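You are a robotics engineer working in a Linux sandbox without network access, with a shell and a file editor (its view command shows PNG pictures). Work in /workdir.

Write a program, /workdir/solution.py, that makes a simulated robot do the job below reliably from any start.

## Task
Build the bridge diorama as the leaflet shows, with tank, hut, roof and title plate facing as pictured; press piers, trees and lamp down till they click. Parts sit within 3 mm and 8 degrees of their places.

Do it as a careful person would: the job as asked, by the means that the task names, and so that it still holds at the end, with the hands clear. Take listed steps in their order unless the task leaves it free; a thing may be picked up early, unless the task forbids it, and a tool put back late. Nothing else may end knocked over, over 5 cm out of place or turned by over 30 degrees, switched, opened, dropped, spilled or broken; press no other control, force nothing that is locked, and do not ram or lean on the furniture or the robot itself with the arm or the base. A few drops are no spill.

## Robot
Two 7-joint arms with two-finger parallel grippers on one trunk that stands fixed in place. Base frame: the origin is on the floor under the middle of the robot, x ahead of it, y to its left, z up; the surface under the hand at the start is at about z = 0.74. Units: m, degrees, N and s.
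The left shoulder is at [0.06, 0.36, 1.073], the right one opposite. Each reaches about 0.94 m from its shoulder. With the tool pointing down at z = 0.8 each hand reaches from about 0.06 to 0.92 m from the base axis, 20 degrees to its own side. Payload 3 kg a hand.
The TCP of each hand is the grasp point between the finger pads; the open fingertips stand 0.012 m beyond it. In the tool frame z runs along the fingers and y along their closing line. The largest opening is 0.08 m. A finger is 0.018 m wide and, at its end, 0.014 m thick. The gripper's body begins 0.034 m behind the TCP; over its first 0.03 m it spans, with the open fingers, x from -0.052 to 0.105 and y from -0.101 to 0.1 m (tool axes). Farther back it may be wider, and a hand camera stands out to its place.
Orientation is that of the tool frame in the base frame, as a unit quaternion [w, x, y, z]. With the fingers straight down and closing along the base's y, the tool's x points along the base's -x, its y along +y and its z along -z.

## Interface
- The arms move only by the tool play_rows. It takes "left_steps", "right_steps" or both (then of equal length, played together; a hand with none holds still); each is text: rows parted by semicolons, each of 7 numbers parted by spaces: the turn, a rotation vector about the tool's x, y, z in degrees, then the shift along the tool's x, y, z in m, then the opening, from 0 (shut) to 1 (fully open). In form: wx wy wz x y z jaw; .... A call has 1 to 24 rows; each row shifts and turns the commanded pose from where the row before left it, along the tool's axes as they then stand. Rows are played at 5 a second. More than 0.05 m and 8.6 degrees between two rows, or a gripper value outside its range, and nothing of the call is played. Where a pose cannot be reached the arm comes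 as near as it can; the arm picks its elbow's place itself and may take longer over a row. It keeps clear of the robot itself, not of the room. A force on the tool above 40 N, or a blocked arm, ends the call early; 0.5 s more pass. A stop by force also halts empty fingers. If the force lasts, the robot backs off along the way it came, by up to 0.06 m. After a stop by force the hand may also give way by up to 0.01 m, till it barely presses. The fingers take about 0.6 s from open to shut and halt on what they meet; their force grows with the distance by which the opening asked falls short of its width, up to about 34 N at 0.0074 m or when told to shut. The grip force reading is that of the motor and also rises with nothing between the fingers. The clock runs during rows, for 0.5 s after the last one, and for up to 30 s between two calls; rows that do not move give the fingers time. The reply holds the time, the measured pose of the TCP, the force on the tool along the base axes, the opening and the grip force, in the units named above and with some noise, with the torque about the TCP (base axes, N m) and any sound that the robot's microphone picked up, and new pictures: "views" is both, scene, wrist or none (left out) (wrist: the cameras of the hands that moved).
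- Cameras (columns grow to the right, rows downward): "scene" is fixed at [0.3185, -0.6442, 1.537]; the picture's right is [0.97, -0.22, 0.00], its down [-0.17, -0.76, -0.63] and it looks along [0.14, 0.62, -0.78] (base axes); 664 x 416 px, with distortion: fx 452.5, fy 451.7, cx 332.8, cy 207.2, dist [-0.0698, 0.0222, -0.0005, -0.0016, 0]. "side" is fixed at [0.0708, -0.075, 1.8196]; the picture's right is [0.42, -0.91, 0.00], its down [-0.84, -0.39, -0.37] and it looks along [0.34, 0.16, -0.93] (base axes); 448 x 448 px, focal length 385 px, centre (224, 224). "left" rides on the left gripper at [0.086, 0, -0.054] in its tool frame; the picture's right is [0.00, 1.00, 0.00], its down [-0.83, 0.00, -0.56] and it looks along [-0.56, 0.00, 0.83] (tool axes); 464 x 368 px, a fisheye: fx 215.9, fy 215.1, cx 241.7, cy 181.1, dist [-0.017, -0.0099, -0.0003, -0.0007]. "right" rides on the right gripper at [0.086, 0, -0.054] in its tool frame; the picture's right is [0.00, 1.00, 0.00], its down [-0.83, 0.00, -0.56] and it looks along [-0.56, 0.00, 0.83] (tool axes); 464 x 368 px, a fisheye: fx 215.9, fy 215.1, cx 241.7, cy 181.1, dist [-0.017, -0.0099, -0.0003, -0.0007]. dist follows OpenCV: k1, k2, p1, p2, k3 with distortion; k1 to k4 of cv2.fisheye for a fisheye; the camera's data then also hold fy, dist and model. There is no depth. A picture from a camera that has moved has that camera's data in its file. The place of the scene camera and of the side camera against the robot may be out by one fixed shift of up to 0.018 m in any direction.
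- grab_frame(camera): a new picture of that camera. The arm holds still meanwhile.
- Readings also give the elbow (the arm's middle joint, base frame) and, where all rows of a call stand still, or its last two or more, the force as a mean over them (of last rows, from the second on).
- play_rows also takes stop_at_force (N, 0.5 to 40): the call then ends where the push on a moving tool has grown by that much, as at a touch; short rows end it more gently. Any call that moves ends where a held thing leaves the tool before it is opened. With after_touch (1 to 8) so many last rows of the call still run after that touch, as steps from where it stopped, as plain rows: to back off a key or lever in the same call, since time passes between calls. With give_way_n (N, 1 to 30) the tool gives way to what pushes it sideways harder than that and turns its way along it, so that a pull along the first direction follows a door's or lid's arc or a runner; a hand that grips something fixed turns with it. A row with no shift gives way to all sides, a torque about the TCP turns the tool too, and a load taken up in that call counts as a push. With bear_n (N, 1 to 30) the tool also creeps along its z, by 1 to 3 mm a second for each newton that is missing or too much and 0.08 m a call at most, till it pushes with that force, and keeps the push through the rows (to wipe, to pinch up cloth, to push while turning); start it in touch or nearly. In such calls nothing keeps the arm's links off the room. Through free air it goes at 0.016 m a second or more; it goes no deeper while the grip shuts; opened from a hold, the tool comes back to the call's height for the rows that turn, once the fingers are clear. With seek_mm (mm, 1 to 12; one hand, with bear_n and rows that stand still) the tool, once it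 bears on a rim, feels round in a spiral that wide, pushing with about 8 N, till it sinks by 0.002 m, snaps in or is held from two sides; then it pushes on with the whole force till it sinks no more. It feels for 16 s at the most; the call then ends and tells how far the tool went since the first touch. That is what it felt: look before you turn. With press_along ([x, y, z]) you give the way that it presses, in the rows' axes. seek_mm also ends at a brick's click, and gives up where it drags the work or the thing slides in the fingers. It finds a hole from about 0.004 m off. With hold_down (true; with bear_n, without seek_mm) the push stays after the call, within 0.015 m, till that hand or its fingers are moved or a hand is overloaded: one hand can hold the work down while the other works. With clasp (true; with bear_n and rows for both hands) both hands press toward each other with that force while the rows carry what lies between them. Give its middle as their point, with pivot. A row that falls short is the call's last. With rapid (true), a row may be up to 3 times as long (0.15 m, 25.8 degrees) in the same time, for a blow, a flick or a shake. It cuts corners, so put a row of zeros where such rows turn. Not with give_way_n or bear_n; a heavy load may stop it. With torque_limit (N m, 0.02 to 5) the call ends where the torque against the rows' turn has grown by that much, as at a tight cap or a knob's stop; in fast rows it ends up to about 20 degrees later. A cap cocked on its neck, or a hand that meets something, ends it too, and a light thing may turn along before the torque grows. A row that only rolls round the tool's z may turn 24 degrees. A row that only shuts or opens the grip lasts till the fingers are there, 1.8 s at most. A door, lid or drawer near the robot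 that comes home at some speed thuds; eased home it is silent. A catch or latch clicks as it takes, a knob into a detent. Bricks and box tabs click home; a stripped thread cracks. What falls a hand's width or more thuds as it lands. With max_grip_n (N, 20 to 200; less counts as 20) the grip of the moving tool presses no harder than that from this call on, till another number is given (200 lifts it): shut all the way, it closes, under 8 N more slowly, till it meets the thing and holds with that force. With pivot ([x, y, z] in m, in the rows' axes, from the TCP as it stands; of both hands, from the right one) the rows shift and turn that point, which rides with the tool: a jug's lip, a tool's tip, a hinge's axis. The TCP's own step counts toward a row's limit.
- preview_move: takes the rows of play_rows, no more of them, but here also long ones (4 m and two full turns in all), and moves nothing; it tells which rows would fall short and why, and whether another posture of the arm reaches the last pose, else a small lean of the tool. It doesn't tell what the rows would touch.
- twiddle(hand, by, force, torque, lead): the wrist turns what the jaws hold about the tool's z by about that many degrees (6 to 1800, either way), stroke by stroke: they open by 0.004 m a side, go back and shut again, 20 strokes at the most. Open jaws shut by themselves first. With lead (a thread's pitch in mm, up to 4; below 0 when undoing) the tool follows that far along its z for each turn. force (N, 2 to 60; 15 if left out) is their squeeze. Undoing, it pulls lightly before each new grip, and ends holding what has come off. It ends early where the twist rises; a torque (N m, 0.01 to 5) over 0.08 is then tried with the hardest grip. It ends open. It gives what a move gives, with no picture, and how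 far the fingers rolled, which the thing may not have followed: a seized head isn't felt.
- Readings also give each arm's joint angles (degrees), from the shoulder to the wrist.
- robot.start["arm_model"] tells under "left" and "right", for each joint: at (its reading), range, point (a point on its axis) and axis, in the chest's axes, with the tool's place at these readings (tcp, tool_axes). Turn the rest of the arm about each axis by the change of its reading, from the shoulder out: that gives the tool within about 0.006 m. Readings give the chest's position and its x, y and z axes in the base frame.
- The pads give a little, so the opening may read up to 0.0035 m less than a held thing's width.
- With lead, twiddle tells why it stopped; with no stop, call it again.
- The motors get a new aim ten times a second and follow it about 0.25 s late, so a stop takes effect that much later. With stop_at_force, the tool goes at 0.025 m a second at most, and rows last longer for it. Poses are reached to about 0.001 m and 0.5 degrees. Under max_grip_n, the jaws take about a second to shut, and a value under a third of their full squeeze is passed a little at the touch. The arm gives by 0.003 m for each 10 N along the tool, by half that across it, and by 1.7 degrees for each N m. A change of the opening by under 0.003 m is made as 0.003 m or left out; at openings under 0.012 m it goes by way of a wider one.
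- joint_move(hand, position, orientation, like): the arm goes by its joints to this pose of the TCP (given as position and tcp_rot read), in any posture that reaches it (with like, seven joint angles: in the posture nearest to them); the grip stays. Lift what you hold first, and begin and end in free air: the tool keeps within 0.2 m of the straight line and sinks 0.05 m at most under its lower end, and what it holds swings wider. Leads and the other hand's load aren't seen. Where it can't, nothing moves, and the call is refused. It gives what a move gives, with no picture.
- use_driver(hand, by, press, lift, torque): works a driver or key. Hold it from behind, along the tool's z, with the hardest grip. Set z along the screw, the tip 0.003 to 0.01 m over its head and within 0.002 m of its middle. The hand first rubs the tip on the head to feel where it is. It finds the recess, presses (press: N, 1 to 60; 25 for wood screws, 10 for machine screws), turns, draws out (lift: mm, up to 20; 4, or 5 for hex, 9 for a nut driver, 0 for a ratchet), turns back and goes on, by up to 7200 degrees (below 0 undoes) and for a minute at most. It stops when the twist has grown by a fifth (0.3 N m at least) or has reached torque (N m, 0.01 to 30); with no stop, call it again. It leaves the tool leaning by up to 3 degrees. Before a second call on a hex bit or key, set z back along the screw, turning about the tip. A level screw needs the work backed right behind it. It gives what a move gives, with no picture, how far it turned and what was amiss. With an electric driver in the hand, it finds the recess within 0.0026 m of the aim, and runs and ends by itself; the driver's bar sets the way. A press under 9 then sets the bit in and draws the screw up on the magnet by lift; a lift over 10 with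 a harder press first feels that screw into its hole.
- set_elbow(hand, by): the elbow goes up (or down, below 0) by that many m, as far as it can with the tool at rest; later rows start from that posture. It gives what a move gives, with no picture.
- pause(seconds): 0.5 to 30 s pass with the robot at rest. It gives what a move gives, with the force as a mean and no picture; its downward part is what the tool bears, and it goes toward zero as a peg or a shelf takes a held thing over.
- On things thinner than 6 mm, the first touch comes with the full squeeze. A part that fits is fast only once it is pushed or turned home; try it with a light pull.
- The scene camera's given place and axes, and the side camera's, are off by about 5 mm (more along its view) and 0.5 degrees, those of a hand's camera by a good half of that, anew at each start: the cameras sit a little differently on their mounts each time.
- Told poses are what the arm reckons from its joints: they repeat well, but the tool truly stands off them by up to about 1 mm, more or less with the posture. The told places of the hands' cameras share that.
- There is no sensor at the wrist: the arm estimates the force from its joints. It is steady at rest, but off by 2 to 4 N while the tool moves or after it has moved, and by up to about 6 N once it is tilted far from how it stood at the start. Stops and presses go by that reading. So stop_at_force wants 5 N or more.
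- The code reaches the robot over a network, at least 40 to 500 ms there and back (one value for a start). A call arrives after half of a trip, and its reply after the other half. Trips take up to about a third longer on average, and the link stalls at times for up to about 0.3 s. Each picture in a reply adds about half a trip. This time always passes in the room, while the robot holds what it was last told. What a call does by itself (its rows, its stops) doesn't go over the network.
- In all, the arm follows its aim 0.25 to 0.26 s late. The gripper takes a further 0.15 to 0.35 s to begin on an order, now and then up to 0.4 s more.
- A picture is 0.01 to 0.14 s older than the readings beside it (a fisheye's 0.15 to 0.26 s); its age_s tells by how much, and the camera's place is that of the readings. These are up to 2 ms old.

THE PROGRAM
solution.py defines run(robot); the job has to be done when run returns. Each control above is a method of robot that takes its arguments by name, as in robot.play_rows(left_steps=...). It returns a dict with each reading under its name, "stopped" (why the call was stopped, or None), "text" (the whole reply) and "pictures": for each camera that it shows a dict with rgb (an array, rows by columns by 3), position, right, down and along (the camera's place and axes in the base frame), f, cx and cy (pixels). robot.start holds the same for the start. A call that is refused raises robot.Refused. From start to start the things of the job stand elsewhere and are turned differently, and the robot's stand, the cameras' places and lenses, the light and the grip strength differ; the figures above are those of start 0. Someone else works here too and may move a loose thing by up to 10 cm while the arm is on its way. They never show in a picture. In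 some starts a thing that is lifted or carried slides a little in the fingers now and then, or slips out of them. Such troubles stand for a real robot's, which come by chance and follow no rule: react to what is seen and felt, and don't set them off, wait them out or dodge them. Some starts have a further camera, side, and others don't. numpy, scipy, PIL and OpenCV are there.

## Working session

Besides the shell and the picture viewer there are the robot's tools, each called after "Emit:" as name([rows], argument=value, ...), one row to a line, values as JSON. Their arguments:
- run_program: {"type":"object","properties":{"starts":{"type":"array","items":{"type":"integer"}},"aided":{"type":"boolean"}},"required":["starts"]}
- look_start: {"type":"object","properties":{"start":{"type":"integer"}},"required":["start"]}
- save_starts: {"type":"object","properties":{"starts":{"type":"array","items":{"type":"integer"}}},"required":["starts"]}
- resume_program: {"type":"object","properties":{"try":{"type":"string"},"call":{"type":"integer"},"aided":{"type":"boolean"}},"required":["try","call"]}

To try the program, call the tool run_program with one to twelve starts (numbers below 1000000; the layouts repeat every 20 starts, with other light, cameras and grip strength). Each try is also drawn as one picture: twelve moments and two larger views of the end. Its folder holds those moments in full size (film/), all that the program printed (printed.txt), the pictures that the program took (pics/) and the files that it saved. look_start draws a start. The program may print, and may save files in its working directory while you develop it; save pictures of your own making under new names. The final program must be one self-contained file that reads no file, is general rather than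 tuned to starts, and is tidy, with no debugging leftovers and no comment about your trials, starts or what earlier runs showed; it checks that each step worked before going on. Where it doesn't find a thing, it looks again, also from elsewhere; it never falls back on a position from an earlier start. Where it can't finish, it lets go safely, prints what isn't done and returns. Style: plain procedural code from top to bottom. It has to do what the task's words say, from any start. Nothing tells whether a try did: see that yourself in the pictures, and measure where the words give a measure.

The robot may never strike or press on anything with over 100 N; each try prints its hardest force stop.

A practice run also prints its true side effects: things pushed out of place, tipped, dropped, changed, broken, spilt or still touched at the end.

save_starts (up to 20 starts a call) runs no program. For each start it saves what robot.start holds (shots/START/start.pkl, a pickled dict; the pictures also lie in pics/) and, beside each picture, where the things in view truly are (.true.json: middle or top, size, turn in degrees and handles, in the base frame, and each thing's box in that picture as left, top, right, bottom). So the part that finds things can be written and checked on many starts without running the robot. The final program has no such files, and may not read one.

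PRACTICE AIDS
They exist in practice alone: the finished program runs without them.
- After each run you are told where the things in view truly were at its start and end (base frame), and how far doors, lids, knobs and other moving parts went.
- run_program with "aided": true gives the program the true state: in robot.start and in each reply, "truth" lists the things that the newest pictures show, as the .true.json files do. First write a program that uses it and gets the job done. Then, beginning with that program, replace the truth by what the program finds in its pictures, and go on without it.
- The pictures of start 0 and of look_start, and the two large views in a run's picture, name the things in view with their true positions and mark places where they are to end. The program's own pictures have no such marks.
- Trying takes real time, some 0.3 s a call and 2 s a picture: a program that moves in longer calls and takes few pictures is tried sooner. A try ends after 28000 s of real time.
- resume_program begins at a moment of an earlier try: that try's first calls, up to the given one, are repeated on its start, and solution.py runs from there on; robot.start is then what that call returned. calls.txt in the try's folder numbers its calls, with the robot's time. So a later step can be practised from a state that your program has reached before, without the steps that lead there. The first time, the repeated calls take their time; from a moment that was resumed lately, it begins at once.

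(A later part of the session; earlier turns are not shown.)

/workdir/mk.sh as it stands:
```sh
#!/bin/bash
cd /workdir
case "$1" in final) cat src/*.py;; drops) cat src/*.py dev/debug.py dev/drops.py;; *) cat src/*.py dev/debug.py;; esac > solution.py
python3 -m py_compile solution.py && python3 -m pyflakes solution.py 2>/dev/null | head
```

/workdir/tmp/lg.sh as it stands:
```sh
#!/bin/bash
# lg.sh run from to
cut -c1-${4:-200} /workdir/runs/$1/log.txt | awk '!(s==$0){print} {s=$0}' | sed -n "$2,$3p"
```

```bash
cd /workdir && cat src/60_handle* src/70_job* dev/debug.py dev/drops.py dev/lg.sh dev/rep.py
```

```text
# ---------------------------------------------------------------- handling

NEAR = 14
MOST_PUSH = 35
# A part that stops higher than this (mm) over its seat stands on a rim.
ENTERED = {"pier": 3.2, "tree": 4, "lamp": 4, "tank": 1.6}
# Where to try a part next (mm), along the camera's line of sight and across it.
TAPS = sorted(product(np.arange(-2, 3) * 0.9, repeat=2), key=lambda tap: math.hypot(tap[0], 1.2 * tap[1]))[:21]


def gap(hand):
    return world.reading[hand + "_finger_gap"] / MM


def push(hand):
    return world.reading[hand + "_contact_force"][2]


def nearest_variant(kind, pose, like):
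    return min(variants(kind, pose), key=lambda variant: apart(variant, like)[1])


def check_grip(part):
    if gap(part.hand) < 1:
        raise Trouble(f"the {part.kind} is not in the fingers")


def distrust_grasp(part):
    """Makes a held part go by way of the table, where it is taken afresh."""
    part.grasp = Record(**vars(part.grasp))


def let_go(part):
    hand = part.hand
    part.pose = tool_pose(hand) @ inv(part.held)
    part.hand = arms[hand].load = None
    set_jaws(hand, part.grasp.opening)


def close_on(part, hand, grasp, tool):
    """Takes the open fingers the last way to a part and shuts them on it."""
    glide(hand, tool @ shift(z=-STRAIGHT), rest=0)
    if glide(hand, tool, stop_at_force=12) and apart(tool_pose(hand), tool)[0] > 2:
        part.lost = not part.hand
        raise Trouble(f"the fingers met something beside the {part.kind}")
    set_jaws(hand, 0)
    if not max(1, (grasp.width - 5) * grasp.final) < gap(hand) < grasp.width + 4:
        set_jaws(hand, grasp.opening)
        part.lost = not part.hand
        raise Trouble(f"the fingers did not close on the {part.kind}")


def take_up(part, hand, grasp):
    part.hand, part.grasp, part.held, part.examined = hand, grasp, grasp.pose, False
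    arms[hand].load = part


def pick(part, visit):
    """Finds a part afresh from above it and lifts it; False if it lies too differently for this visit."""
    hand, grasp = visit.hand, visit.grasp
    travel(hand, *visit.behind)
    set_jaws(hand, grasp.opening)
    views = [snapshot(hand)]
    check_neighbours(part, views[0])
    if not spot_again(part, views):
        part.lost = True
        raise Trouble(f"the {part.kind} is not where it was")
    make_sure(part, views)
    pose = nearest_variant(part.kind, part.pose, visit.pose)
    tool = pose @ grasp.pose
    way_in = -np.outer(WAY[WAY <= STRAIGHT], tool[:3, 2]) * MM
    if len(views) > 1 or max(apart(pose, visit.pose)) > 8 or hand_room(tool, grasp, obstacles(part), way_in) < 0:
        return False
    close_on(part, hand, grasp, tool)
    take_up(part, hand, grasp)
    if glide(hand, shift(z=STRAIGHT) @ tool, pose @ inv(visit.pose) @ visit.above[1]):
        raise Trouble(f"the {part.kind} is caught")
    check_grip(part)
    return True


def look_at_load(part):
    """A picture by which the held part's place in the fingers is measured."""
    part.held = part.grasp.pose
    view = snapshot(part.hand)
    check_grip(part)
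    level = unit(np.cross(view.tool[:3, 1], (0, 0, 1)))
    refine(part, [view], IN_FINGERS, np.array([level, np.cross((0, 0, 1), level), (0, 0, 1)]).T)
    part.held = inv(part.pose) @ view.tool
    return view


def withdraw(part):
    """Lets a part go and takes the hand away along its fingers."""
    hand = part.hand
    let_go(part)
    glide(hand, arms[hand].aim @ shift(z=-STRAIGHT), arms[hand].aim @ shift(z=-HOVER))


def lay(part, visit, any_way=False):
    """Puts the held part down on the table; if any way will do, it has to be looked at afterwards."""
    hand = visit.hand
    travel(hand, *visit.above)
    check_neighbours(part, look_at_load(part))
    if not visits(part, [visit.pose], [(hand, visit.grasp)]) or room_round(part, visit.pose) < 3 * MM:
        raise Trouble(f"the place for the {part.kind} is no longer free")
    tool = visit.pose @ part.held
    glide(hand, shift(z=STRAIGHT) @ tool, rest=0)
    touched = glide(hand, shift(z=4) @ tool, rest=0, stop_at_force=10)
    if touched and not any_way and apart(tool_pose(hand), tool)[0] > 12:
        world.clutter = np.r_[world.clutter, apply(visit.pose, SHAPES[part.kind].skin)]
        raise Trouble(f"something is in the {part.kind}'s way")
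    if not (touched and any_way):
        glide(hand, shift(z=-1.5) @ tool, step=0.002, stop_at_force=8)
    withdraw(part)
    part.pose, part.lost = visit.pose, any_way


def hand_over(part, visit):
    """Passes the held part to the other hand."""
    giver, taker, opening = visit.hand, visit.taker, part.grasp.opening
    travel(giver, *visit.above)
    look_at_load(part)
    arms[taker.hand].parked = False
    set_jaws(taker.hand, taker.grasp.opening)
    follow_route(taker.hand, *taker.behind)
    check_grip(part)
    close_on(part, taker.hand, taker.grasp, part.pose @ taker.grasp.pose)
    arms[giver].load = None
    take_up(part, taker.hand, taker.grasp)
    set_jaws(giver, opening)
    glide(giver, arms[giver].aim @ shift(z=-STRAIGHT), arms[giver].aim @ shift(z=-PARTED))
    check_grip(part)


def line_up(part, seat, tap=(0, 0)):
    """Holds a part just over its seat, as one picture shows the two."""
    view = look_at_load(part)
    follow_base([view])
    across = unit(view.tool[:3, 1] * (1, 1, 0))
    aside = frame((tap[0] * np.cross(across, (0, 0, 1)) + tap[1] * across + (0, 0, NEAR)) * MM)
    tool = aside @ world.base.pose @ seat @ part.held
    if glide(part.hand, tool @ inv(view.tool) @ arms[part.hand].aim, stop_at_force=10):
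        raise Trouble(f"something is in the {part.kind}'s way")


def height_over(part, seat):
    return (inv(world.base.pose @ seat) @ tool_pose(part.hand) @ inv(part.held))[2, 3] / MM


def press(hand, unloaded):
    """Presses down harder and harder until there is a click; tells whether there was."""
    for _ in range(9):
        if "snap" in world.heard or push(hand) - unloaded > MOST_PUSH - 2:
            break
        glide(hand, shift(z=-min(2.5, (MOST_PUSH - push(hand) + unloaded) / 2.6)) @ arms[hand].aim, rest=2)
    return "snap" in world.heard


def press_on_top(part, hand):
    """Presses a seated part down with the shut fingertips; tells whether it clicks."""
    top = apply(part.pose, (0, 0, 20 * MM if part.kind == "pier" else SHAPES[part.kind].vertices[:, 2].max()))
    tool = frame(top, arms[hand].aim[:3, :3]) @ shift(z=-12)
    set_jaws(hand, 0)
    glide(hand, shift(z=NEAR) @ tool)
    unloaded = push(hand)
    glide(hand, shift(z=-3) @ tool, step=0.002, stop_at_force=8)
    clicked = press(hand, unloaded)
    glide(hand, shift(z=HOVER - 20) @ tool)
    return clicked


def insert(part, seat, visit):
    """Lowers the held part into its seat by light taps, presses it home if it is to click, and checks it."""
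    hand = visit.hand
    travel(hand, *visit.above)
    seat = nearest_variant(part.kind, seat, inv(world.base.pose) @ visit.pose)
    line_up(part, seat)
    for tap in TAPS:
        line_up(part, seat, tap)
        world.heard, unloaded, over = "", push(hand), arms[hand].aim
        glide(hand, shift(z=-NEAR - 3) @ over, step=0.002, stop_at_force=8)
        if height_over(part, seat) < ENTERED.get(part.kind, 1.8) or "snap" in world.heard:
            break
        glide(hand, over)
    else:
        distrust_grasp(part)
        raise Trouble(f"the {part.kind} does not go into its place")
    part.clicked = part.kind in CLICKING and press(hand, unloaded)
    if push(hand) - unloaded > 6:
        glide(hand, shift(z=(push(hand) - unloaded - 4) / 2.6) @ arms[hand].aim)
    withdraw(part)
    part.seat, part.pose = seat, world.base.pose @ seat
    if part.kind in CLICKING and not part.clicked:
        part.clicked = press_on_top(part, hand)
    if not part.clicked and not is_seated(part, hand, doubtful=tap not in TAPS[:3]):
        raise Trouble(f"the {part.kind} does not sit right")


def recover():
    """Brings the working hand up into free air, and notes a part that it has lost."""
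    for hand in sorted(HANDS, key=lambda hand: bool(arms[hand].load)):
        arm, part = arms[hand], arms[hand].load
        if part:
            arm.load = None
            play(hand, [np.zeros(6)] * 3)
            arm.load = part
            if gap(hand) < 1:
                let_go(part)
                part.lost = True
        if not arm.parked and not arm.load and not arms[other(hand)].parked:
            glide(hand, arm.aim @ shift(z=-HOVER))
        if not arm.parked and arm.aim[2, 3] < TABLE + 0.11:
            back = shift(z=STRAIGHT) @ arm.aim if arm.load else arm.aim @ shift(z=-STRAIGHT)
            glide(hand, back, shift(z=HOVER - STRAIGHT) @ back)

# ---------------------------------------------------------------- the job

MOST_MOVES, MOST_SETBACKS = 30, 10


def next_part(kind, seat):
    """The part to work on for a seat: one that is under way, else the nearest; looks for it if need be."""
    loose = [thing for thing in world.things if thing.kind == kind and thing.seat is None]
    loose = loose or [thing for thing in [find(kind, sweep())] if thing]
    if not loose:
        raise Trouble(f"a {kind} is not to be seen")
    goal = (world.base.pose @ seat)[:3, 3]
    return min(loose, key=lambda part: (not part.hand, not part.handled, math.dist(middle_of(part), goal)))


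def advance(part, seat):
    """Makes a part's next move toward its seat."""
    part.handled = True
    if part.lost:
        hunt(part)
    ending, pick_up, put = plan_move(part, world.base.pose @ seat)
    if not ending:
        part.lost = not part.hand
        raise Trouble(f"no hand can bring the {part.kind} to its place")
    if not part.hand and not pick(part, pick_up):
        part.misses += 1
        part.lost = part.misses % 3 == 0
    elif ending == "insert":
        insert(part, seat, put)
    elif ending == "pass":
        hand_over(part, put)
    else:
        lay(part, put, any_way=ending == "aside")


def fill_seat(kind, seat):
    """Moves a part, in as many moves as it takes, until it sits at a seat; returns it if it does."""
    setbacks = 0
    for _ in range(MOST_MOVES):
        world.doubt = max(0, setbacks - 1)
        try:
            part = next_part(kind, seat)
            advance(part, seat)
            if part.seat is not None:
                return part
        except Trouble as trouble:
            print(f"Setback: {trouble}.")
            recover()
            setbacks += 1
            if setbacks == MOST_SETBACKS:
                break
    return None


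def build(fitted):
    """Goes through the leaflet's steps, looks the work over and does again what is amiss."""
    for _ in range(3):
        for number, (kind, *place) in enumerate(STEPS):
            fitted[number] = fitted[number] or fill_seat(kind, shift(*place))
            if not fitted[number]:
                return
        views = look_over()
        for number, part in reversed(list(enumerate(fitted))):
            proven = part.clicked or (part.kind in BEARING and fitted[number + 1])
            if not proven and not sits_right(part, views):
                fitted[number] = None
        if all(fitted):
            return


def clear_hands():
    """Puts down what a hand still holds and folds both arms away."""
    for hand in HANDS:
        part = arms[hand].load
        put = part and set_aside(part, ways_to_pick(part, [], []))[2]
        if put:
            lay(part, put, any_way=True)
    for hand in HANDS:
        park(hand)


def run(robot):
    set_up(robot)
    fitted = [None] * len(STEPS)
    try:
        survey()
        build(fitted)
    except Trouble as trouble:
        print(f"Stopped: {trouble}.")
    for _ in range(3):
        try:
            clear_hands()
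            break
        except Trouble as trouble:
            print(f"Setback: {trouble}.")
            recover()
    undone = [kind for part, (kind, *_) in zip(fitted, STEPS) if not part]
    undone += [f"the click of a {part.kind}" for part in fitted if part and part.kind in CLICKING and not part.clicked]
    print("Not done: " + ", ".join(undone) if undone else "The diorama is built.")

# ================================================================ DEBUG (development only)
import pickle as _pk, time as _tm, traceback as _tb, copy as _cp
np.set_printoptions(precision=1, suppress=True, linewidth=200)
_D = Record(n=0, truth=[], now=[], log=[], depth=0, calls=0)
def _kind(x):
    n = x['name'].split()[-1]; n = {'model': 'tank'}.get(n, n)
    if x['name'] == 'diorama leaflet': return 'leaflet'
    return n if n in SHAPES and n != 'leaflet' else None
def _err(t):
    c = [x for x in _D.truth if _kind(x) == t.kind]
    if not c: return '(no truth)'
    m = middle_of(t); x = min(c, key=lambda x: np.linalg.norm(np.array(x['centre']) - m))
    tilt = math.degrees(math.acos(np.clip(t.pose[2, 2], -1, 1)))
    yaw = math.degrees(math.atan2(t.pose[1, 0], t.pose[0, 0])); n = 360 / SYMMETRY.get(t.kind, 1)
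    dy = f"yaw {(yaw - x['yaw'] + n / 2) % n - n / 2:.1f}" if tilt < 45 and n > 40 else ''
    return f"est-true {(m - x['centre']) / MM} {dy} tilt {tilt:.1f}/{x['tilt']}"
def _seat(t):
    c = [x for x in _D.truth if _kind(x) == t.kind]; b = [x for x in _D.truth if _kind(x) == 'base']
    if not c or not b: return ''
    x = min(c, key=lambda x: np.linalg.norm(np.array(x['centre']) - middle_of(t))); b = b[0]
    p = apply(inv(on_table(*b['centre'][:2], b['yaw'])), x['centre']) / MM
    return f"TRUE on base {p[:2]} foot {(x['foot_top_z'][0] - TABLE) / MM:.1f} mid {p[2]:.1f} yaw {(x['yaw'] - b['yaw'] + 180) % 360 - 180:.1f} tilt {x['tilt']}"
_F = open('log.txt', 'w')
_print = print
def print(*a):
    _print(*a, file=_F, flush=True); _print(*a) if not str(a[0]).startswith('[') else None
def _say(*a): print(f"[{_D.calls} {world.reading['time']:.0f}s p{_D.n}]", *a)
class _Spy:
    def __init__(s, r): s.r = r; s.start = r.start; s.Refused = r.Refused
    def __getattr__(s, name):
        def call(**k):
            _D.calls += 1
            try: r = getattr(s.r, name)(**k)
            except s.Refused as e: _say('  REFUSED', name, e); raise
            t = r.get('truth', []); _D.now = t['things'] if isinstance(t, dict) else t
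            if name == 'grab_frame':
                t = r.get('truth', []); _D.truth = t['things'] if isinstance(t, dict) else t; _D.n += 1
                p = dict(r['pictures'][k['camera']]); p['rgb'] = cv2.imencode('.png', p['rgb'])[1]
                _D.log.append(dict(hand=k['camera'], pic=p, truth=_D.truth, call=_D.calls, stack=[f.name for f in _tb.extract_stack()][-7:-2],
                                   reading={a: b for a, b in world.reading.items() if a not in ('pictures', 'text', 'truth', 'arm_model')},
                                   things=[_cp.deepcopy(vars(t)) for t in world.things]))
            if (r.get('stopped') and 'as much as was asked' not in r['stopped']) or r.get('heard', 'snap') != 'snap': _say('  ', name, 'stopped:', r.get('stopped'), 'heard:', r.get('heard'))
            if getattr(world, 'leaflet', None) and name != 'grab_frame':
                for h in HANDS:
                    if not arms[h].parked:
                        c, rad = arm_balls(h, np.radians(r[h + '_joint angles'])[None]); d = outside(SHAPES['leaflet'], apply(inv(world.leaflet.pose), c[0, :12])).min(1) - rad[:12]
                        if d.min() < 0.004: _say('  CLOSE to leaflet', name, h, d.argmin(), round(d.min() / MM, 1))
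            if 'seek_mm' in k: _say('  SEEK', r['text'].split('chest axes')[-1][-260:].replace('\n', ' '))
            return r
        return call
def _wrap(name, after):
    f = globals()[name]
    def g(*a, **k):
        t = _tm.process_time(); r = f(*a, **k); after(r, _tm.process_time() - t, *a, **k); return r
    globals()[name] = g
def _vis(v): return f"{v.hand[0]} {v.cost:.1f}" + (f" w{v.grasp.width} tilt{math.degrees(math.acos(min(1, -(v.pose @ v.grasp.pose)[2, 2]))):.0f} at {v.pose[:2, 3] / MM}" if hasattr(v, 'pose') else ' held')
def _sv(r, t):
    _say(f'survey cpu {t:.0f}', [x.kind for x in world.things], {h: ((inv(arms[h].told_mount) @ arms[h].mount)[:3, 3] / MM) for h in HANDS})
_wrap('survey', _sv)
_wrap('plan_move', lambda r, t, p, g: _say(f'PLAN {p.kind} cpu {t:.1f}:', r[0], *([_vis(r[1]), f'gcost {r[1].grasp.cost:.1f}', '>', _vis(r[2]) if r[0] != 'pass' else ''] if r[0] else [])))
_wrap('spot_again', lambda r, t, p, v: _say(f'  spot {p.kind} {r} cpu {t:.1f}', _err(p)))
_wrap('settle_facing', lambda r, t, p, v: _say(f'  facing {r}', _err(p)) if p.kind in LOOKALIKES else None)
_wrap('pick', lambda r, t, p, v: _say(f'  pick {r} gap {gap(v.hand):.1f}'))
_wrap('look_at_load', lambda v, t, p: _say(f'  load gap {v.gap:.1f} slid {(p.pose[:3, 3] - (v.tool @ inv(p.grasp.pose))[:3, 3]) / MM}', _err(p)))
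_wrap('follow_base', lambda r, t, v: _say('    base', _err(world.base)))
def _tap(r, t, p, s):
    c = [x for x in _D.now if _kind(x) == p.kind]; b = [x for x in _D.now if _kind(x) == 'base']; o = ''
    if c and b:
        x = min(c, key=lambda x: np.linalg.norm(np.array(x['centre']) - apply(world.base.pose @ s, SHAPES[p.kind].middle))); b = b[0]
        B = on_table(*b['centre'][:2], b['yaw']); e = (apply(inv(B), x['centre']) - apply(s, SHAPES[p.kind].middle)) / MM
        ty = unit(tool_pose(p.hand)[:3, 1] * (1, 1, 0)); w = B[:3, :3] @ e
        o = f"TRUE off base-axes {e} tap-axes [{w @ np.cross(ty, (0, 0, 1)):.1f} {w @ ty:.1f}] yaw {(x['yaw'] - b['yaw'] + 45) % 90 - 45:.1f} tilt {x['tilt']}"
    _say(f'    TAP {p.kind} height {r:.1f} F', np.array(world.reading[p.hand + '_contact_force']), o)
_wrap('height_over', _tap)
_wrap('press', lambda r, t, h, u: _say(f'    press {r} F {push(h) - u:.1f} (unloaded {u})'))
_wrap('sits_right', lambda r, t, p, v: _say(f'  SITS {p.kind} {r}', _err(p), _seat(p)))
_wrap('is_seated', lambda r, t, p, h, doubtful: _say(f'  SEATED {p.kind} {r}', _seat(p)))
_wrap('examine', lambda r, t, p, at: _say(f'  examined {p.kind} {r} cpu {t:.0f} at {at[:2] / MM}', _err(p)))
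_wrap('hand_over', lambda r, t, p, v: _say(f'  handed over, gap {gap(p.hand):.1f}'))
_wrap('set_jaws', lambda r, t, h, mm: _say(f'    shut {h} gap {gap(h):.1f}') if mm == 0 else None)
_run = run
def run(robot):
    try: _run(_Spy(robot))
    except Exception: print(_tb.format_exc())
    _say('END cpu', round(_tm.process_time()))
    _pk.dump(dict(log=_D.log, start={k: v for k, v in robot.start.items() if k != 'pictures'}, pics=robot.start['pictures'],
                  arms={h: dict(mount=arms[h].mount, white=getattr(arms[h], 'white', None)) for h in HANDS},
                  world={k: getattr(world, k, None) for k in ('front', 'back', 'left', 'right', 'clutter')}, final=[vars(t) for t in world.things]), open('dbg.pkl', 'wb'))

# practice harness: every part is let fall once on a laden move
_R = np.random.default_rng(int(_tm.time() * 1e3) % 2 ** 31); _travel = travel; _dropped = set()
def travel(hand, q, target):
    part = arms[hand].load
    if part and part.name not in _dropped and _R.random() < (0.5 if part.kind in CLICKING and part.grasp.final is False else 1):
        _dropped.add(part.name); park(other(hand)); arms[hand].parked = False
        way = route(hand, q, arms[other(hand)].q)
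        if way:
            stops = [arms[hand].q] + way; i = _R.integers(len(way)); f = _R.random()
            for via in way[:i]: swing(hand, via, forward(hand, via[None])[0][0])
            A, B = (forward(hand, (stops[i] + (stops[i + 1] - stops[i]) * g)[None])[0][0] for g in (f * 0.8, f * 0.8 + 0.2))
            A, B = shift(z=_R.random() * 30) @ A, shift(z=20) @ B
            qa = inverse(hand, A[None], (stops[i] + (stops[i + 1] - stops[i]) * f * 0.8)[None])[0][0]
            swing(hand, qa, A)
            d = A[:3, :3].T @ (B[:3, 3] - A[:3, 3]); d *= min(1, 0.1 / np.linalg.norm(d)); w = _R.normal(0, 2.5, 3).clip(-4.5, 4.5)
            jaw = min(1, (gap(hand) + 20) / 80)
            rows = ';'.join(' '.join(f'{v:.5f}' for v in (*w, *d / 4, jaw)) for _ in range(4))
            take_reading(world.robot.play_rows(**{hand + '_steps': rows})); arms[hand].aim = tool_pose(hand)
            arms[hand].load = None; set_jaws(hand, 0); arms[hand].load = part
            _say(f'DROPPED {part.kind}')
            raise Trouble(f'the {part.kind} was let fall')
    return _travel(hand, q, target)
_fill = fill_seat
def fill_seat(kind, seat):
    r = _fill(kind, seat)
    if not r: _say('FAILED', kind)
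    if not r and kind not in ('pier', 'deck', 'hut'):
        clear_hands()
        for t in world.things:
            if t.kind == kind and t.seat is None and t.handled: t.seat = inv(world.base.pose) @ t.pose; t.lost = False; t.clicked = True; return t
    return r
#!/bin/bash
# lg.sh run start from-regex lines
grep -v "    base\|  facing" /workdir/runs/$1_start$2/log.txt | awk -v p="$3" '$0~p{f=1} f' | sed 's/\(w[0-9]*\.[0-9]\)[0-9]*/\1/g' | cut -c1-200 | head -${4:-30}
# replay harness for debug runs
exec(open('/workdir/dev/off.py').read())
def open_run(name):
    d=pickle.load(open(f'/workdir/runs/{name}/dbg.pkl','rb')); set_up(Record(start=dict(d['start'],pictures=d['pics'])))
    for h in HANDS: arms[h].mount=d['arms'][h]['mount']; arms[h].white=d['arms'][h]['white']
    for k,v in d['world'].items(): setattr(world,k,v)
    return d['log']
def enter(e):
    world.reading=e['reading']; p=dict(e['pic']); p['rgb']=cv2.imdecode(p['rgb'],1)
    v=make_view(e['hand'],p); v.e=e; import copy
    world.things=[Record(**copy.deepcopy(t)) for t in e['things']]
    for h in HANDS: arms[h].load=None
    for t in world.things:
        if t.hand: t.pose=v.tool@inv(getattr(t,'held',t.grasp.pose)); arms[t.hand].load=t
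    if len(world.things)>1: world.base,world.leaflet=world.things[:2]
    return v
def truth_of(e,t):
    c=[x for x in e['truth'] if kind_of(x)==t.kind]
    return min(c,key=lambda x:np.linalg.norm(np.array(x['centre'])-middle_of(t))) if c else None
def caller(e): return '/'.join(x for x in e['stack'] if x not in('g','snapshot','call'))
```

```bash
cd /workdir && ./mk.sh final && wc -l solution.py
```

```text
1859 solution.py
```

Emit:
run_program(starts=[40,41])

```text
start 40: the program ran to its end; ended at 1299 s after 684 calls; force stops 0; side effects: none; picture: runs/019_start40/film.png
truly, at the start (base frame, m): diorama base middle [0.466, 0.149, 0.765], turned -93.0 degrees; bridge truss middle [0.638, 0.405, 0.757], turned -76.0 degrees; bridge truss middle [0.524, 0.446, 0.757], turned -92.0 degrees; bridge deck middle [0.441, 0.447, 0.745], turned -94.0 degrees; guard hut middle [0.282, 0.052, 0.757], turned -152.0 degrees; hut roof middle [0.645, -0.266, 0.751], turned -112.0 degrees; title plate middle [0.355, -0.346, 0.749], turned -151.0 degrees; forest green model middle [0.354, -0.264, 0.757], turned 169.0 degrees; bridge pier middle [0.346, 0.399, 0.75], turned -168.0 degrees; model tree middle [0.596, -0.17, 0.753], turned 140.0 degrees; bridge pier middle [0.31, 0.524, 0.75], turned 150.0 degrees; model tree middle [0.406, -0.165, 0.753], turned -90.0 degrees; model street lamp middle [0.342, -0.098, 0.748], turned 74.0 degrees; diorama leaflet middle [0.762, 0.089, 0.873], turned -90.0 degrees; yellow flock jar middle [0.836, 0.47, 0.776], turned -74.0 degrees; blue retail carton middle [0.856, -0.253, 0.815], turned -92.0 degrees
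truly, at the end (base frame, m): diorama base middle [0.466, 0.149, 0.765], turned -93.0 degrees; bridge truss middle [0.502, 0.148, 0.791], turned 87.0 degrees; bridge truss middle [0.43, 0.15, 0.791], turned 87.0 degrees; bridge deck middle [0.466, 0.149, 0.78], turned -93.0 degrees; guard hut middle [0.518, 0.027, 0.799], turned -92.0 degrees; hut roof middle [0.518, 0.027, 0.82], turned -93.0 degrees; title plate middle [0.394, 0.152, 0.763], turned -93.0 degrees; forest green model middle [0.465, 0.143, 0.798], turned -92.0 degrees; bridge pier middle [0.468, 0.189, 0.767], turned 88.0 degrees; model tree middle [0.446, -0.141, 0.779], turned -42.0 degrees; bridge pier middle [0.464, 0.109, 0.767], turned -93.0 degrees; model tree middle [0.415, 0.26, 0.822], turned -6.0 degrees; model street lamp middle [0.415, 0.049, 0.816], turned 43.0 degrees
truly, parts that move: green gift box lid flap turns from 90 (shut) to 0 (open) degrees: 0 at the start, 0 to 0 on the way, 0 at the end; green gift box lid turns from 90 (shut) to 0 (open) degrees: 0 at the start, 0 to 0 on the way, 0 at the end; green gift box left lid wing turns from 90 (shut) to 0 (open) degrees: 0 at the start, 0 to 0 on the way, 0 at the end; green gift box right lid wing turns from 90 (shut) to 0 (open) degrees: 0 at the start, 0 to 0 on the way, 0 at the end
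Not done: tree

start 41: the program ran to its end; ended at 651 s after 391 calls; force stops 0; side effects: none; picture: runs/019_start41/film.png
truly, at the start (base frame, m): diorama base middle [0.578, 0.083, 0.765], turned 8.0 degrees; bridge truss middle [0.672, 0.353, 0.757], turned -71.0 degrees; bridge truss middle [0.793, 0.326, 0.757], turned -76.0 degrees; bridge deck middle [0.596, 0.31, 0.745], turned -93.0 degrees; guard hut middle [0.535, -0.438, 0.757], turned 139.0 degrees; hut roof middle [0.488, -0.189, 0.751], turned -168.0 degrees; title plate middle [0.518, -0.354, 0.749], turned 80.0 degrees; forest green model middle [0.856, -0.367, 0.757], turned -130.0 degrees; bridge pier middle [0.49, 0.4, 0.75], turned 165.0 degrees; model tree middle [0.571, -0.106, 0.753], turned -166.0 degrees; bridge pier middle [0.503, 0.253, 0.75], turned -84.0 degrees; model tree middle [0.738, -0.247, 0.753], turned 111.0 degrees; model street lamp middle [0.442, -0.362, 0.748], turned 139.0 degrees
truly, at the end (base frame, m): diorama base middle [0.578, 0.082, 0.765], turned 8.0 degrees; bridge truss middle [0.672, 0.353, 0.757], turned -71.0 degrees; bridge truss middle [0.793, 0.326, 0.757], turned -76.0 degrees; bridge deck middle [0.578, 0.082, 0.78], turned -173.0 degrees; guard hut middle [0.535, -0.438, 0.757], turned 139.0 degrees; hut roof middle [0.488, -0.189, 0.751], turned -168.0 degrees; title plate middle [0.518, -0.354, 0.749], turned 80.0 degrees; forest green model middle [0.701, -0.125, 0.757], turned 16.0 degrees; bridge pier middle [0.617, 0.087, 0.767], turned 8.0 degrees; model tree middle [0.571, -0.106, 0.753], turned -166.0 degrees; bridge pier middle [0.538, 0.076, 0.767], turned 8.0 degrees; model tree middle [0.738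, -0.247, 0.753], turned 111.0 degrees; model street lamp middle [0.442, -0.362, 0.748], turned 139.0 degrees
Setback: the pier has slipped out of the fingers.
Setback: something is in the tank's way.
Setback: something is in the tank's way.
Setback: something is in the tank's way.
Setback: something is in the tank's way.
Setback: something is in the tank's way.
Setback: something is in the tank's way.
Setback: something is in the tank's way.
Setback: something is in the tank's way.
Setback: the tank has slipped out of the fingers.
Setback: the tank is not where it was.
Not done: tank, truss, truss, plate, hut, roof, lamp, tree, tree
```

View /workdir/runs/019_start41/film.png

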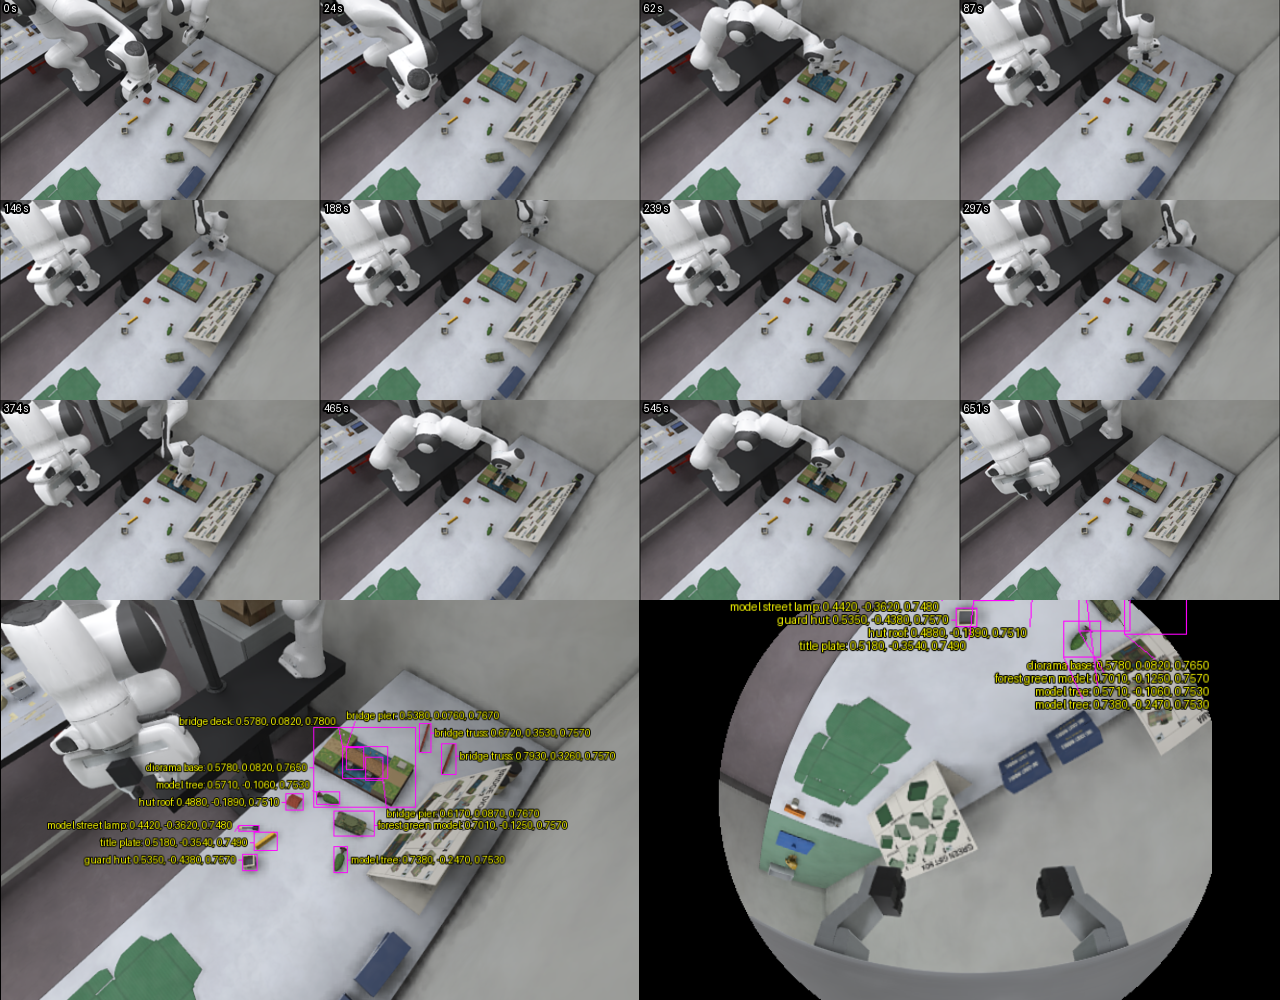

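```bash
cd /workdir && ls runs/019_start40 runs/019_start40/pics | head -30; tail -5 runs/019_start40/calls.txt; ls runs/019_start41/pics | wc -l; dev/lg.sh 018 20 "PLAN deck" 70
```

```text
runs/019_start40:
calls.txt
film
film.png
pics
printed.txt
solution.py

runs/019_start40/pics:
000_left.json
000_left.png
000_right.json
000_right.png
000_scene.json
000_scene.png
000_side.json
000_side.png
007_left.json
007_left.png
010_left.json
010_left.png
014_left.json
014_left.png
017_left.json
017_left.png
022_right.json
022_right.png
026_right.json
026_right.png
029_right.json
678 1292.3 s joint_move
679 1294.0 s play_rows
680 1295.0 s play_rows
681 1295.3 s grab_frame
682 1298.6 s joint_move
160
[243 430s p44] PLAN deck cpu 0.7: insert l 0.2 w56 tilt0 at [439.8 446.6] gcost 0.0 > l 0.1 w56 tilt0 at [465.7 149.8]
[247 437s p45]   spot deck True cpu 1.7 est-true [-0.7 -0.8  0.3] yaw -0.1 tilt 0.0/0
[250 444s p45]     shut left gap 55.2
[251 446s p45]   pick True gap 55.2
[254 452s p45]     shut left gap 0.0
[254 452s p45] DROPPED deck
Setback: the deck was let fall.
[272 475s p49]   examined deck True cpu 8 at [469.4 172. ] est-true [-0.5  0.2 -0.2]  tilt 167.9/12
[272 475s p49] PLAN deck cpu 4.1: pass l 0.4 w56.0 tilt7 at [470.8 193.4] gcost 1.1 > 
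[276 492s p50]   spot deck True cpu 0.7 est-true [-0.3  3.4 -0.2]  tilt 167.9/12
[279 498s p50]     shut left gap 56.1
[280 499s p50]   pick True gap 56.1
[283 506s p51]   load gap 56.1 slid [0.  0.9 7.1] est-true [0.  0.2 9.5]  tilt 90.4/90
[288 517s p51]     shut right gap 55.2
[290 520s p51]   handed over, gap 55.2
[290 520s p51] PLAN deck cpu 2.2: lay r 0.0 held gcost 0.8 > r 0.0 w56.0 tilt0 at [ 500.2 -350. ]
[294 530s p52]   load gap 55.2 slid [ 0.  -0.  -0.9] est-true [-8.7  0.3 -1. ] yaw 0.0 tilt 0.2/180
[299 537s p52] PLAN deck cpu 0.7: insert r 0.0 w56 tilt0 at [ 500.2 -350. ] gcost 0.0 > r 0.3 w56 tilt0 at [465.7 149.8]
[303 540s p53]   spot deck True cpu 1.4 est-true [0.4 0.5 0.3] yaw 0.1 tilt 0.0/180
[303 540s p53]   pick False gap 68.4
[303 540s p53] PLAN deck cpu 0.7: insert r 0.0 w56 tilt0 at [ 509.4 -350.5] gcost 0.0 > r 0.3 w56 tilt0 at [465.7 149.8]
[307 545s p54]   spot deck True cpu 1.5 est-true [0.5 0.5 0.3] yaw 0.1 tilt 0.0/180
[310 552s p54]     shut right gap 55.2
[311 553s p54]   pick True gap 55.2
[314 556s p55]   load gap 55.2 slid [-0.1  0.  -0.4] est-true [-0.4  0.9 -0.3] yaw -0.4 tilt 0.1/180
[317 560s p56]   load gap 55.2 slid [-0.1  0.  -0.4] est-true [-0.7  1.  -0.3] yaw -0.4 tilt 0.1/180
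[319 565s p56]     TAP deck height -0.5 F [-0.5 -0.3  1.1] TRUE off base-axes [0.  0.  0.7] tap-axes [-0.0 0.0] yaw 0.0 tilt 180
[323 568s p57]   SEATED deck True TRUE on base [0. 0.] foot 34.0 mid 40.0 yaw -180.0 tilt 180
[323 568s p57] PLAN tank cpu 0.5: insert l 0.5 w50 tilt0 at [ 354.1 -265.1] gcost 0.0 > l 0.8 w50 tilt0 at [465.2 142.5]
[328 579s p58]   spot tank True cpu 1.2 est-true [-0.2 -0.4 -0.9] yaw -0.2 tilt 0.0/0
[331 586s p58]     shut left gap 49.5
[332 587s p58]   pick True gap 49.5
[335 590s p58]    play_rows stopped: None heard: thud
[335 592s p58]     shut left gap 0.0
[335 592s p58] DROPPED tank
Setback: the tank was let fall.
[352 614s p62]   examined tank True cpu 9 at [ 453.4 -103.6] est-true [-0.3 -0.2  0.1]  tilt 91.9/90
[352 614s p62] PLAN tank cpu 4.0: pass r 0.2 w32.7 tilt22 at [ 452.5 -139.3] gcost 0.9 > 
[356 630s p63]   spot tree False cpu 0.4 est-true [-190.2    4.8    1.1]  tilt 88.0/90
[356 630s p63]   spot tank True cpu 0.3 est-true [0.2 0.6 0.1]  tilt 91.9/90
[359 635s p63]     shut right gap 28.5
[360 637s p63]   pick True gap 28.5
[363 640s p64]   load gap 28.5 slid [-1.4  0.7 -2.8] est-true [-3.1  0.9 -0.5] yaw -0.1 tilt 32.7/31
[368 650s p64]     shut left gap 49.8
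[370 653s p64]   handed over, gap 49.8
[370 653s p64] PLAN tank cpu 1.3: lay l 0.0 held gcost 0.6 > l 0.5 w50.0 tilt22 at [477.8 624.9]
[375 663s p65]   load gap 49.8 slid [ 0.5 -0.4 -0.9] est-true [-1.5 -1.2  0.3] yaw -1.1 tilt 0.2/2
[380 671s p65] PLAN tank cpu 0.4: insert l 0.1 w50 tilt0 at [477.8 624.9] gcost 0.0 > l 0.8 w50 tilt0 at [465.2 142.5]
[385 679s p66]   spot tank True cpu 1.7 est-true [-0.8  0.2 -0.9] yaw 0.5 tilt 0.0/0
[388 685s p66]     shut left gap 49.5
[389 687s p66]   pick True gap 49.5
[392 690s p67]   load gap 49.5 slid [-0.2 -0.   0.5] est-true [-0.3  0.4  0. ] yaw -0.4 tilt 0.4/0
[395 695s p68]   load gap 49.5 slid [-0.2 -0.   0.4] est-true [-0.   0.5 -0.2] yaw 0.1 tilt 0.4/1
[397 698s p68]     TAP tank height 3.8 F [ 0.6  0.4 -0.8] TRUE off base-axes [-0.3  0.4  3.9] tap-axes [-0.3 0.4] yaw 1.0 tilt 0
[400 700s p69]   load gap 49.5 slid [-0.2  0.   0.5] est-true [-0.2  1.2 -0.1] yaw -0.4 tilt 0.4/0
[402 704s p69]     TAP tank height 3.7 F [-1.3  1.  -0.2] TRUE off base-axes [0.7 0.4 3.9] tap-axes [0.7 0.4] yaw 1.0 tilt 1
[405 706s p70]   load gap 49.5 slid [-0.2 -0.   0.5] est-true [-0.7  0.3  0.1] yaw 0.2 tilt 0.2/1
[407 710s p70]     TAP tank height 3.9 F [1.4 1.3 0.8] TRUE off base-axes [1.7 0.5 3.9] tap-axes [1.7 0.4] yaw 1.0 tilt 0
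[410 711s p71]   load gap 49.5 slid [-0.2  0.   0.5] est-true [-0.7  1.2  0.1] yaw -0.3 tilt 0.4/0
[412 715s p71]     TAP tank height 3.7 F [2.1 1.5 0.5] TRUE off base-axes [ 0.7 -0.6  3.9] tap-axes [0.7 -0.6] yaw 0.0 tilt 0
[415 717s p72]   load gap 49.5 slid [-0.2 -0.1  0.5] est-true [-0.4  1.   0.3] yaw -0.3 tilt 0.0/0
[417 720s p72]     TAP tank height 3.7 F [ 0.4 -0.2 -1.3] TRUE off base-axes [0.6 1.4 3.9] tap-axes [0.7 1.4] yaw 1.0 tilt 0
[420 722s p73]   load gap 49.5 slid [-0.1  0.1  0.6] est-true [-0.7  1.5 -0.5] yaw 0.3 tilt 0.1/0
[422 726s p73]     TAP tank height 3.7 F [ 1.4  0.6 -0.3] TRUE off base-axes [-0.3 -0.6  3.9] tap-axes [-0.3 -0.6] yaw 0.0 tilt 0
[425 728s p74]   load gap 49.5 slid [-0.1 -0.   0.5] est-true [-0.5  0.7 -0.2] yaw -0.2 tilt 0.7/1
[427 732s p74]     TAP tank height 3.2 F [2.2 0.  0.9] TRUE off base-axes [0.6 1.4 3.9] tap-axes [0.7 1.4] yaw 1.0 tilt 0
[430 734s p75]   load gap 49.5 slid [-0.1  0.   0.6] est-true [-0.6  1.5  0.3] yaw 0.2 tilt 0.5/0
[432 738s p75]     TAP tank height 3.6 F [1.8 0.9 0.5] TRUE off base-axes [2.7 0.5 3.9] tap-axes [2.7 0.5] yaw 0.0 tilt 0
[435 740s p76]   load gap 49.5 slid [-0.1 -0.1  0.5] est-true [-0.1  0.8 -0.6] yaw -0.2 tilt 0.1/0
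[437 743s p76]     TAP tank height 3.1 F [1.3 1.2 0.4] TRUE off base-axes [1.6 1.5 3.9] tap-axes [1.7 1.4] yaw 1.0 tilt 0
```

```bash
cd /workdir && ls runs/019_start41/pics | grep png | tail -32 | tr '\n' ' '; sed -n 280,391p runs/019_start41/calls.txt | tr '\n' ';'; cat runs/019_start41/pics/$(ls runs/019_start41/pics | grep json | tail -8 | head -1)
```

```text
259_right.png 263_right.png 268_right.png 273_right.png 278_right.png 283_right.png 289_right.png 294_right.png 299_right.png 304_right.png 310_right.png 315_right.png 320_right.png 325_right.png 330_right.png 336_right.png 341_right.png 346_right.png 351_right.png 356_right.png 363_right.png 369_right.png 375_right.png 382_right.png 388_right.png 394_right.png 401_right.png 413_right.png 416_right.png 420_right.png 423_right.png 428_left.png 280 472.7 s play_rows;281 473.0 s grab_frame;282 475.2 s play_rows;283 476.7 s play_rows;284 477.8 s play_rows;285 478.7 s play_rows;286 478.9 s grab_frame;287 480.5 s play_rows;288 481.9 s play_rows;289 483.1 s play_rows;290 483.9 s play_rows;291 484.1 s grab_frame;292 485.6 s play_rows;293 487.1 s play_rows;294 488.2 s play_rows;295 489.1 s play_rows;296 489.3 s grab_frame;297 490.8 s play_rows;298 492.3 s play_rows;299 493.4 s play_rows;300 494.3 s play_rows;301 494.5 s grab_frame;302 496.1 s play_rows;303 497.6 s play_rows;304 498.7 s play_rows;305 499.8 s play_rows;306 500.0 s grab_frame;307 501.5 s play_rows;308 502.9 s play_rows;309 504.0 s play_rows;310 504.9 s play_rows;311 505.1 s grab_frame;312 506.6 s play_rows;313 508.1 s play_rows;314 509.2 s play_rows;315 510.1 s play_rows;316 510.3 s grab_frame;317 511.8 s play_rows;318 513.3 s play_rows;319 514.4 s play_rows;320 515.3 s play_rows;321 515.5 s grab_frame;322 517.5 s play_rows;323 518.8 s play_rows;324 520.5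 s play_rows;325 521.9 s joint_move;326 522.8 s play_rows;327 523.0 s grab_frame;328 526.4 s play_rows;329 527.7 s play_rows;330 529.4 s play_rows;331 530.7 s joint_move;332 531.6 s play_rows;333 531.8 s grab_frame;334 535.2 s play_rows;335 536.5 s play_rows;336 538.2 s play_rows;337 539.5 s joint_move;338 540.4 s play_rows;339 540.6 s grab_frame;340 544.1 s play_rows;341 545.4 s play_rows;342 547.1 s play_rows;343 548.4 s joint_move;344 549.2 s play_rows;345 549.5 s grab_frame;346 553.1 s play_rows;347 554.4 s play_rows;348 556.1 s play_rows;349 557.4 s joint_move;350 558.3 s play_rows;351 558.5 s grab_frame;352 562.1 s play_rows;353 563.4 s play_rows;354 565.1 s play_rows;355 566.5 s joint_move;356 567.4 s play_rows;357 567.6 s grab_frame;358 571.1 s play_rows;359 572.4 s play_rows;360 574.1 s play_rows;361 583.4 s joint_move;362 584.4 s play_rows;363 584.5 s grab_frame;364 586.0 s play_rows;365 587.8 s play_rows;366 589.1 s play_rows;367 590.8 s play_rows;368 599.5 s joint_move;369 602.9 s joint_move;370 604.2 s play_rows;371 605.7 s play_rows;372 607.2 s play_rows;373 608.6 s joint_move;374 609.5 s play_rows;375 609.7 s grab_frame;376 612.0 s joint_move;377 612.9 s play_rows;378 613.1 s grab_frame;379 615.7 s joint_move;380 616.6 s play_rows;381 616.8 s grab_frame;382 619.8 s joint_move;383 620.7 s play_rows;384 621.0 s grab_frame;385 640.5 s joint_move;386 643.7 s joint_move;387 645.0 s play_rows;388 645.9 s play_rows;389 646.1 s grab_frame;390 648.4 s play_rows;391 651.2 s joint_move;{"position": [0.6658, 0.0932, 0.9011], "right": [0.1323, -0.9913, 0.0034], "down": [-0.6481, -0.0839, 0.7569], "along": [-0.75, -0.1024, -0.6535], "f": 215.9, "cx": 241.7, "cy": 181.1, "fy": 215.1, "dist": [-0.017, -0.0099, -0.0003, -0.0007], "model": "fisheye", "age_s": 0.209}
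```

```bash
cd /workdir && python3 -c "
import cv2,numpy as np
fs=['259','263','268','304','325','330','346','363']
im=[cv2.resize(cv2.imread(f'runs/019_start41/pics/{f}_right.png'),None,fx=1,fy=1) for f in fs]
cv2.imwrite('tmp/a.png',np.vstack([np.hstack(im[:4]),np.hstack(im[4:])]))
"
```

```text
(no output)
```

View /workdir/tmp/a.png

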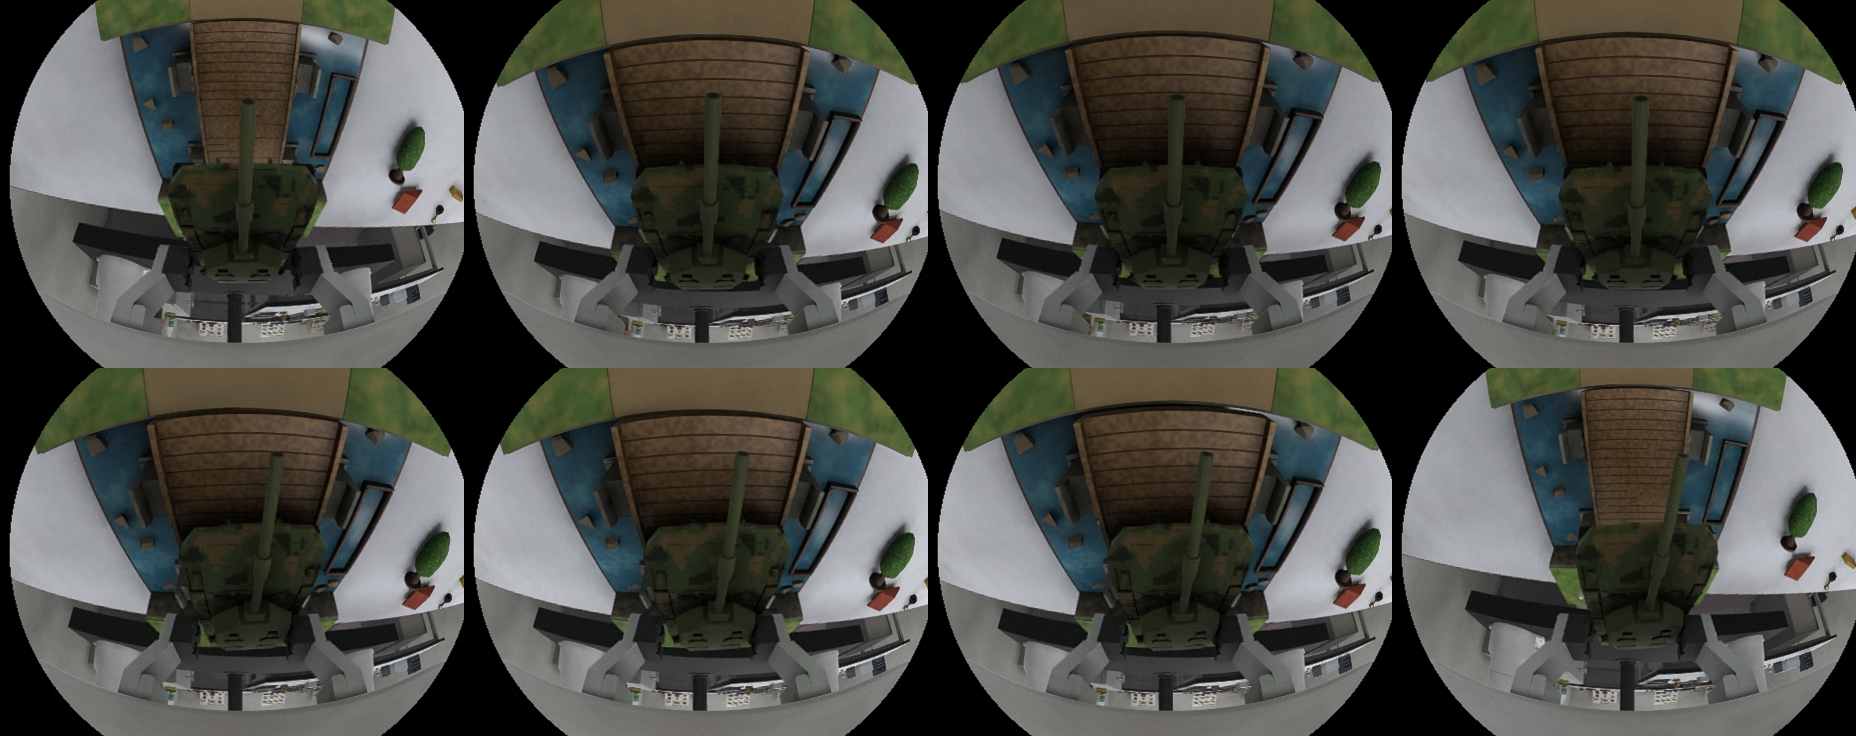

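```bash
cd /workdir && ./mk.sh
```

```text
(no output)
```

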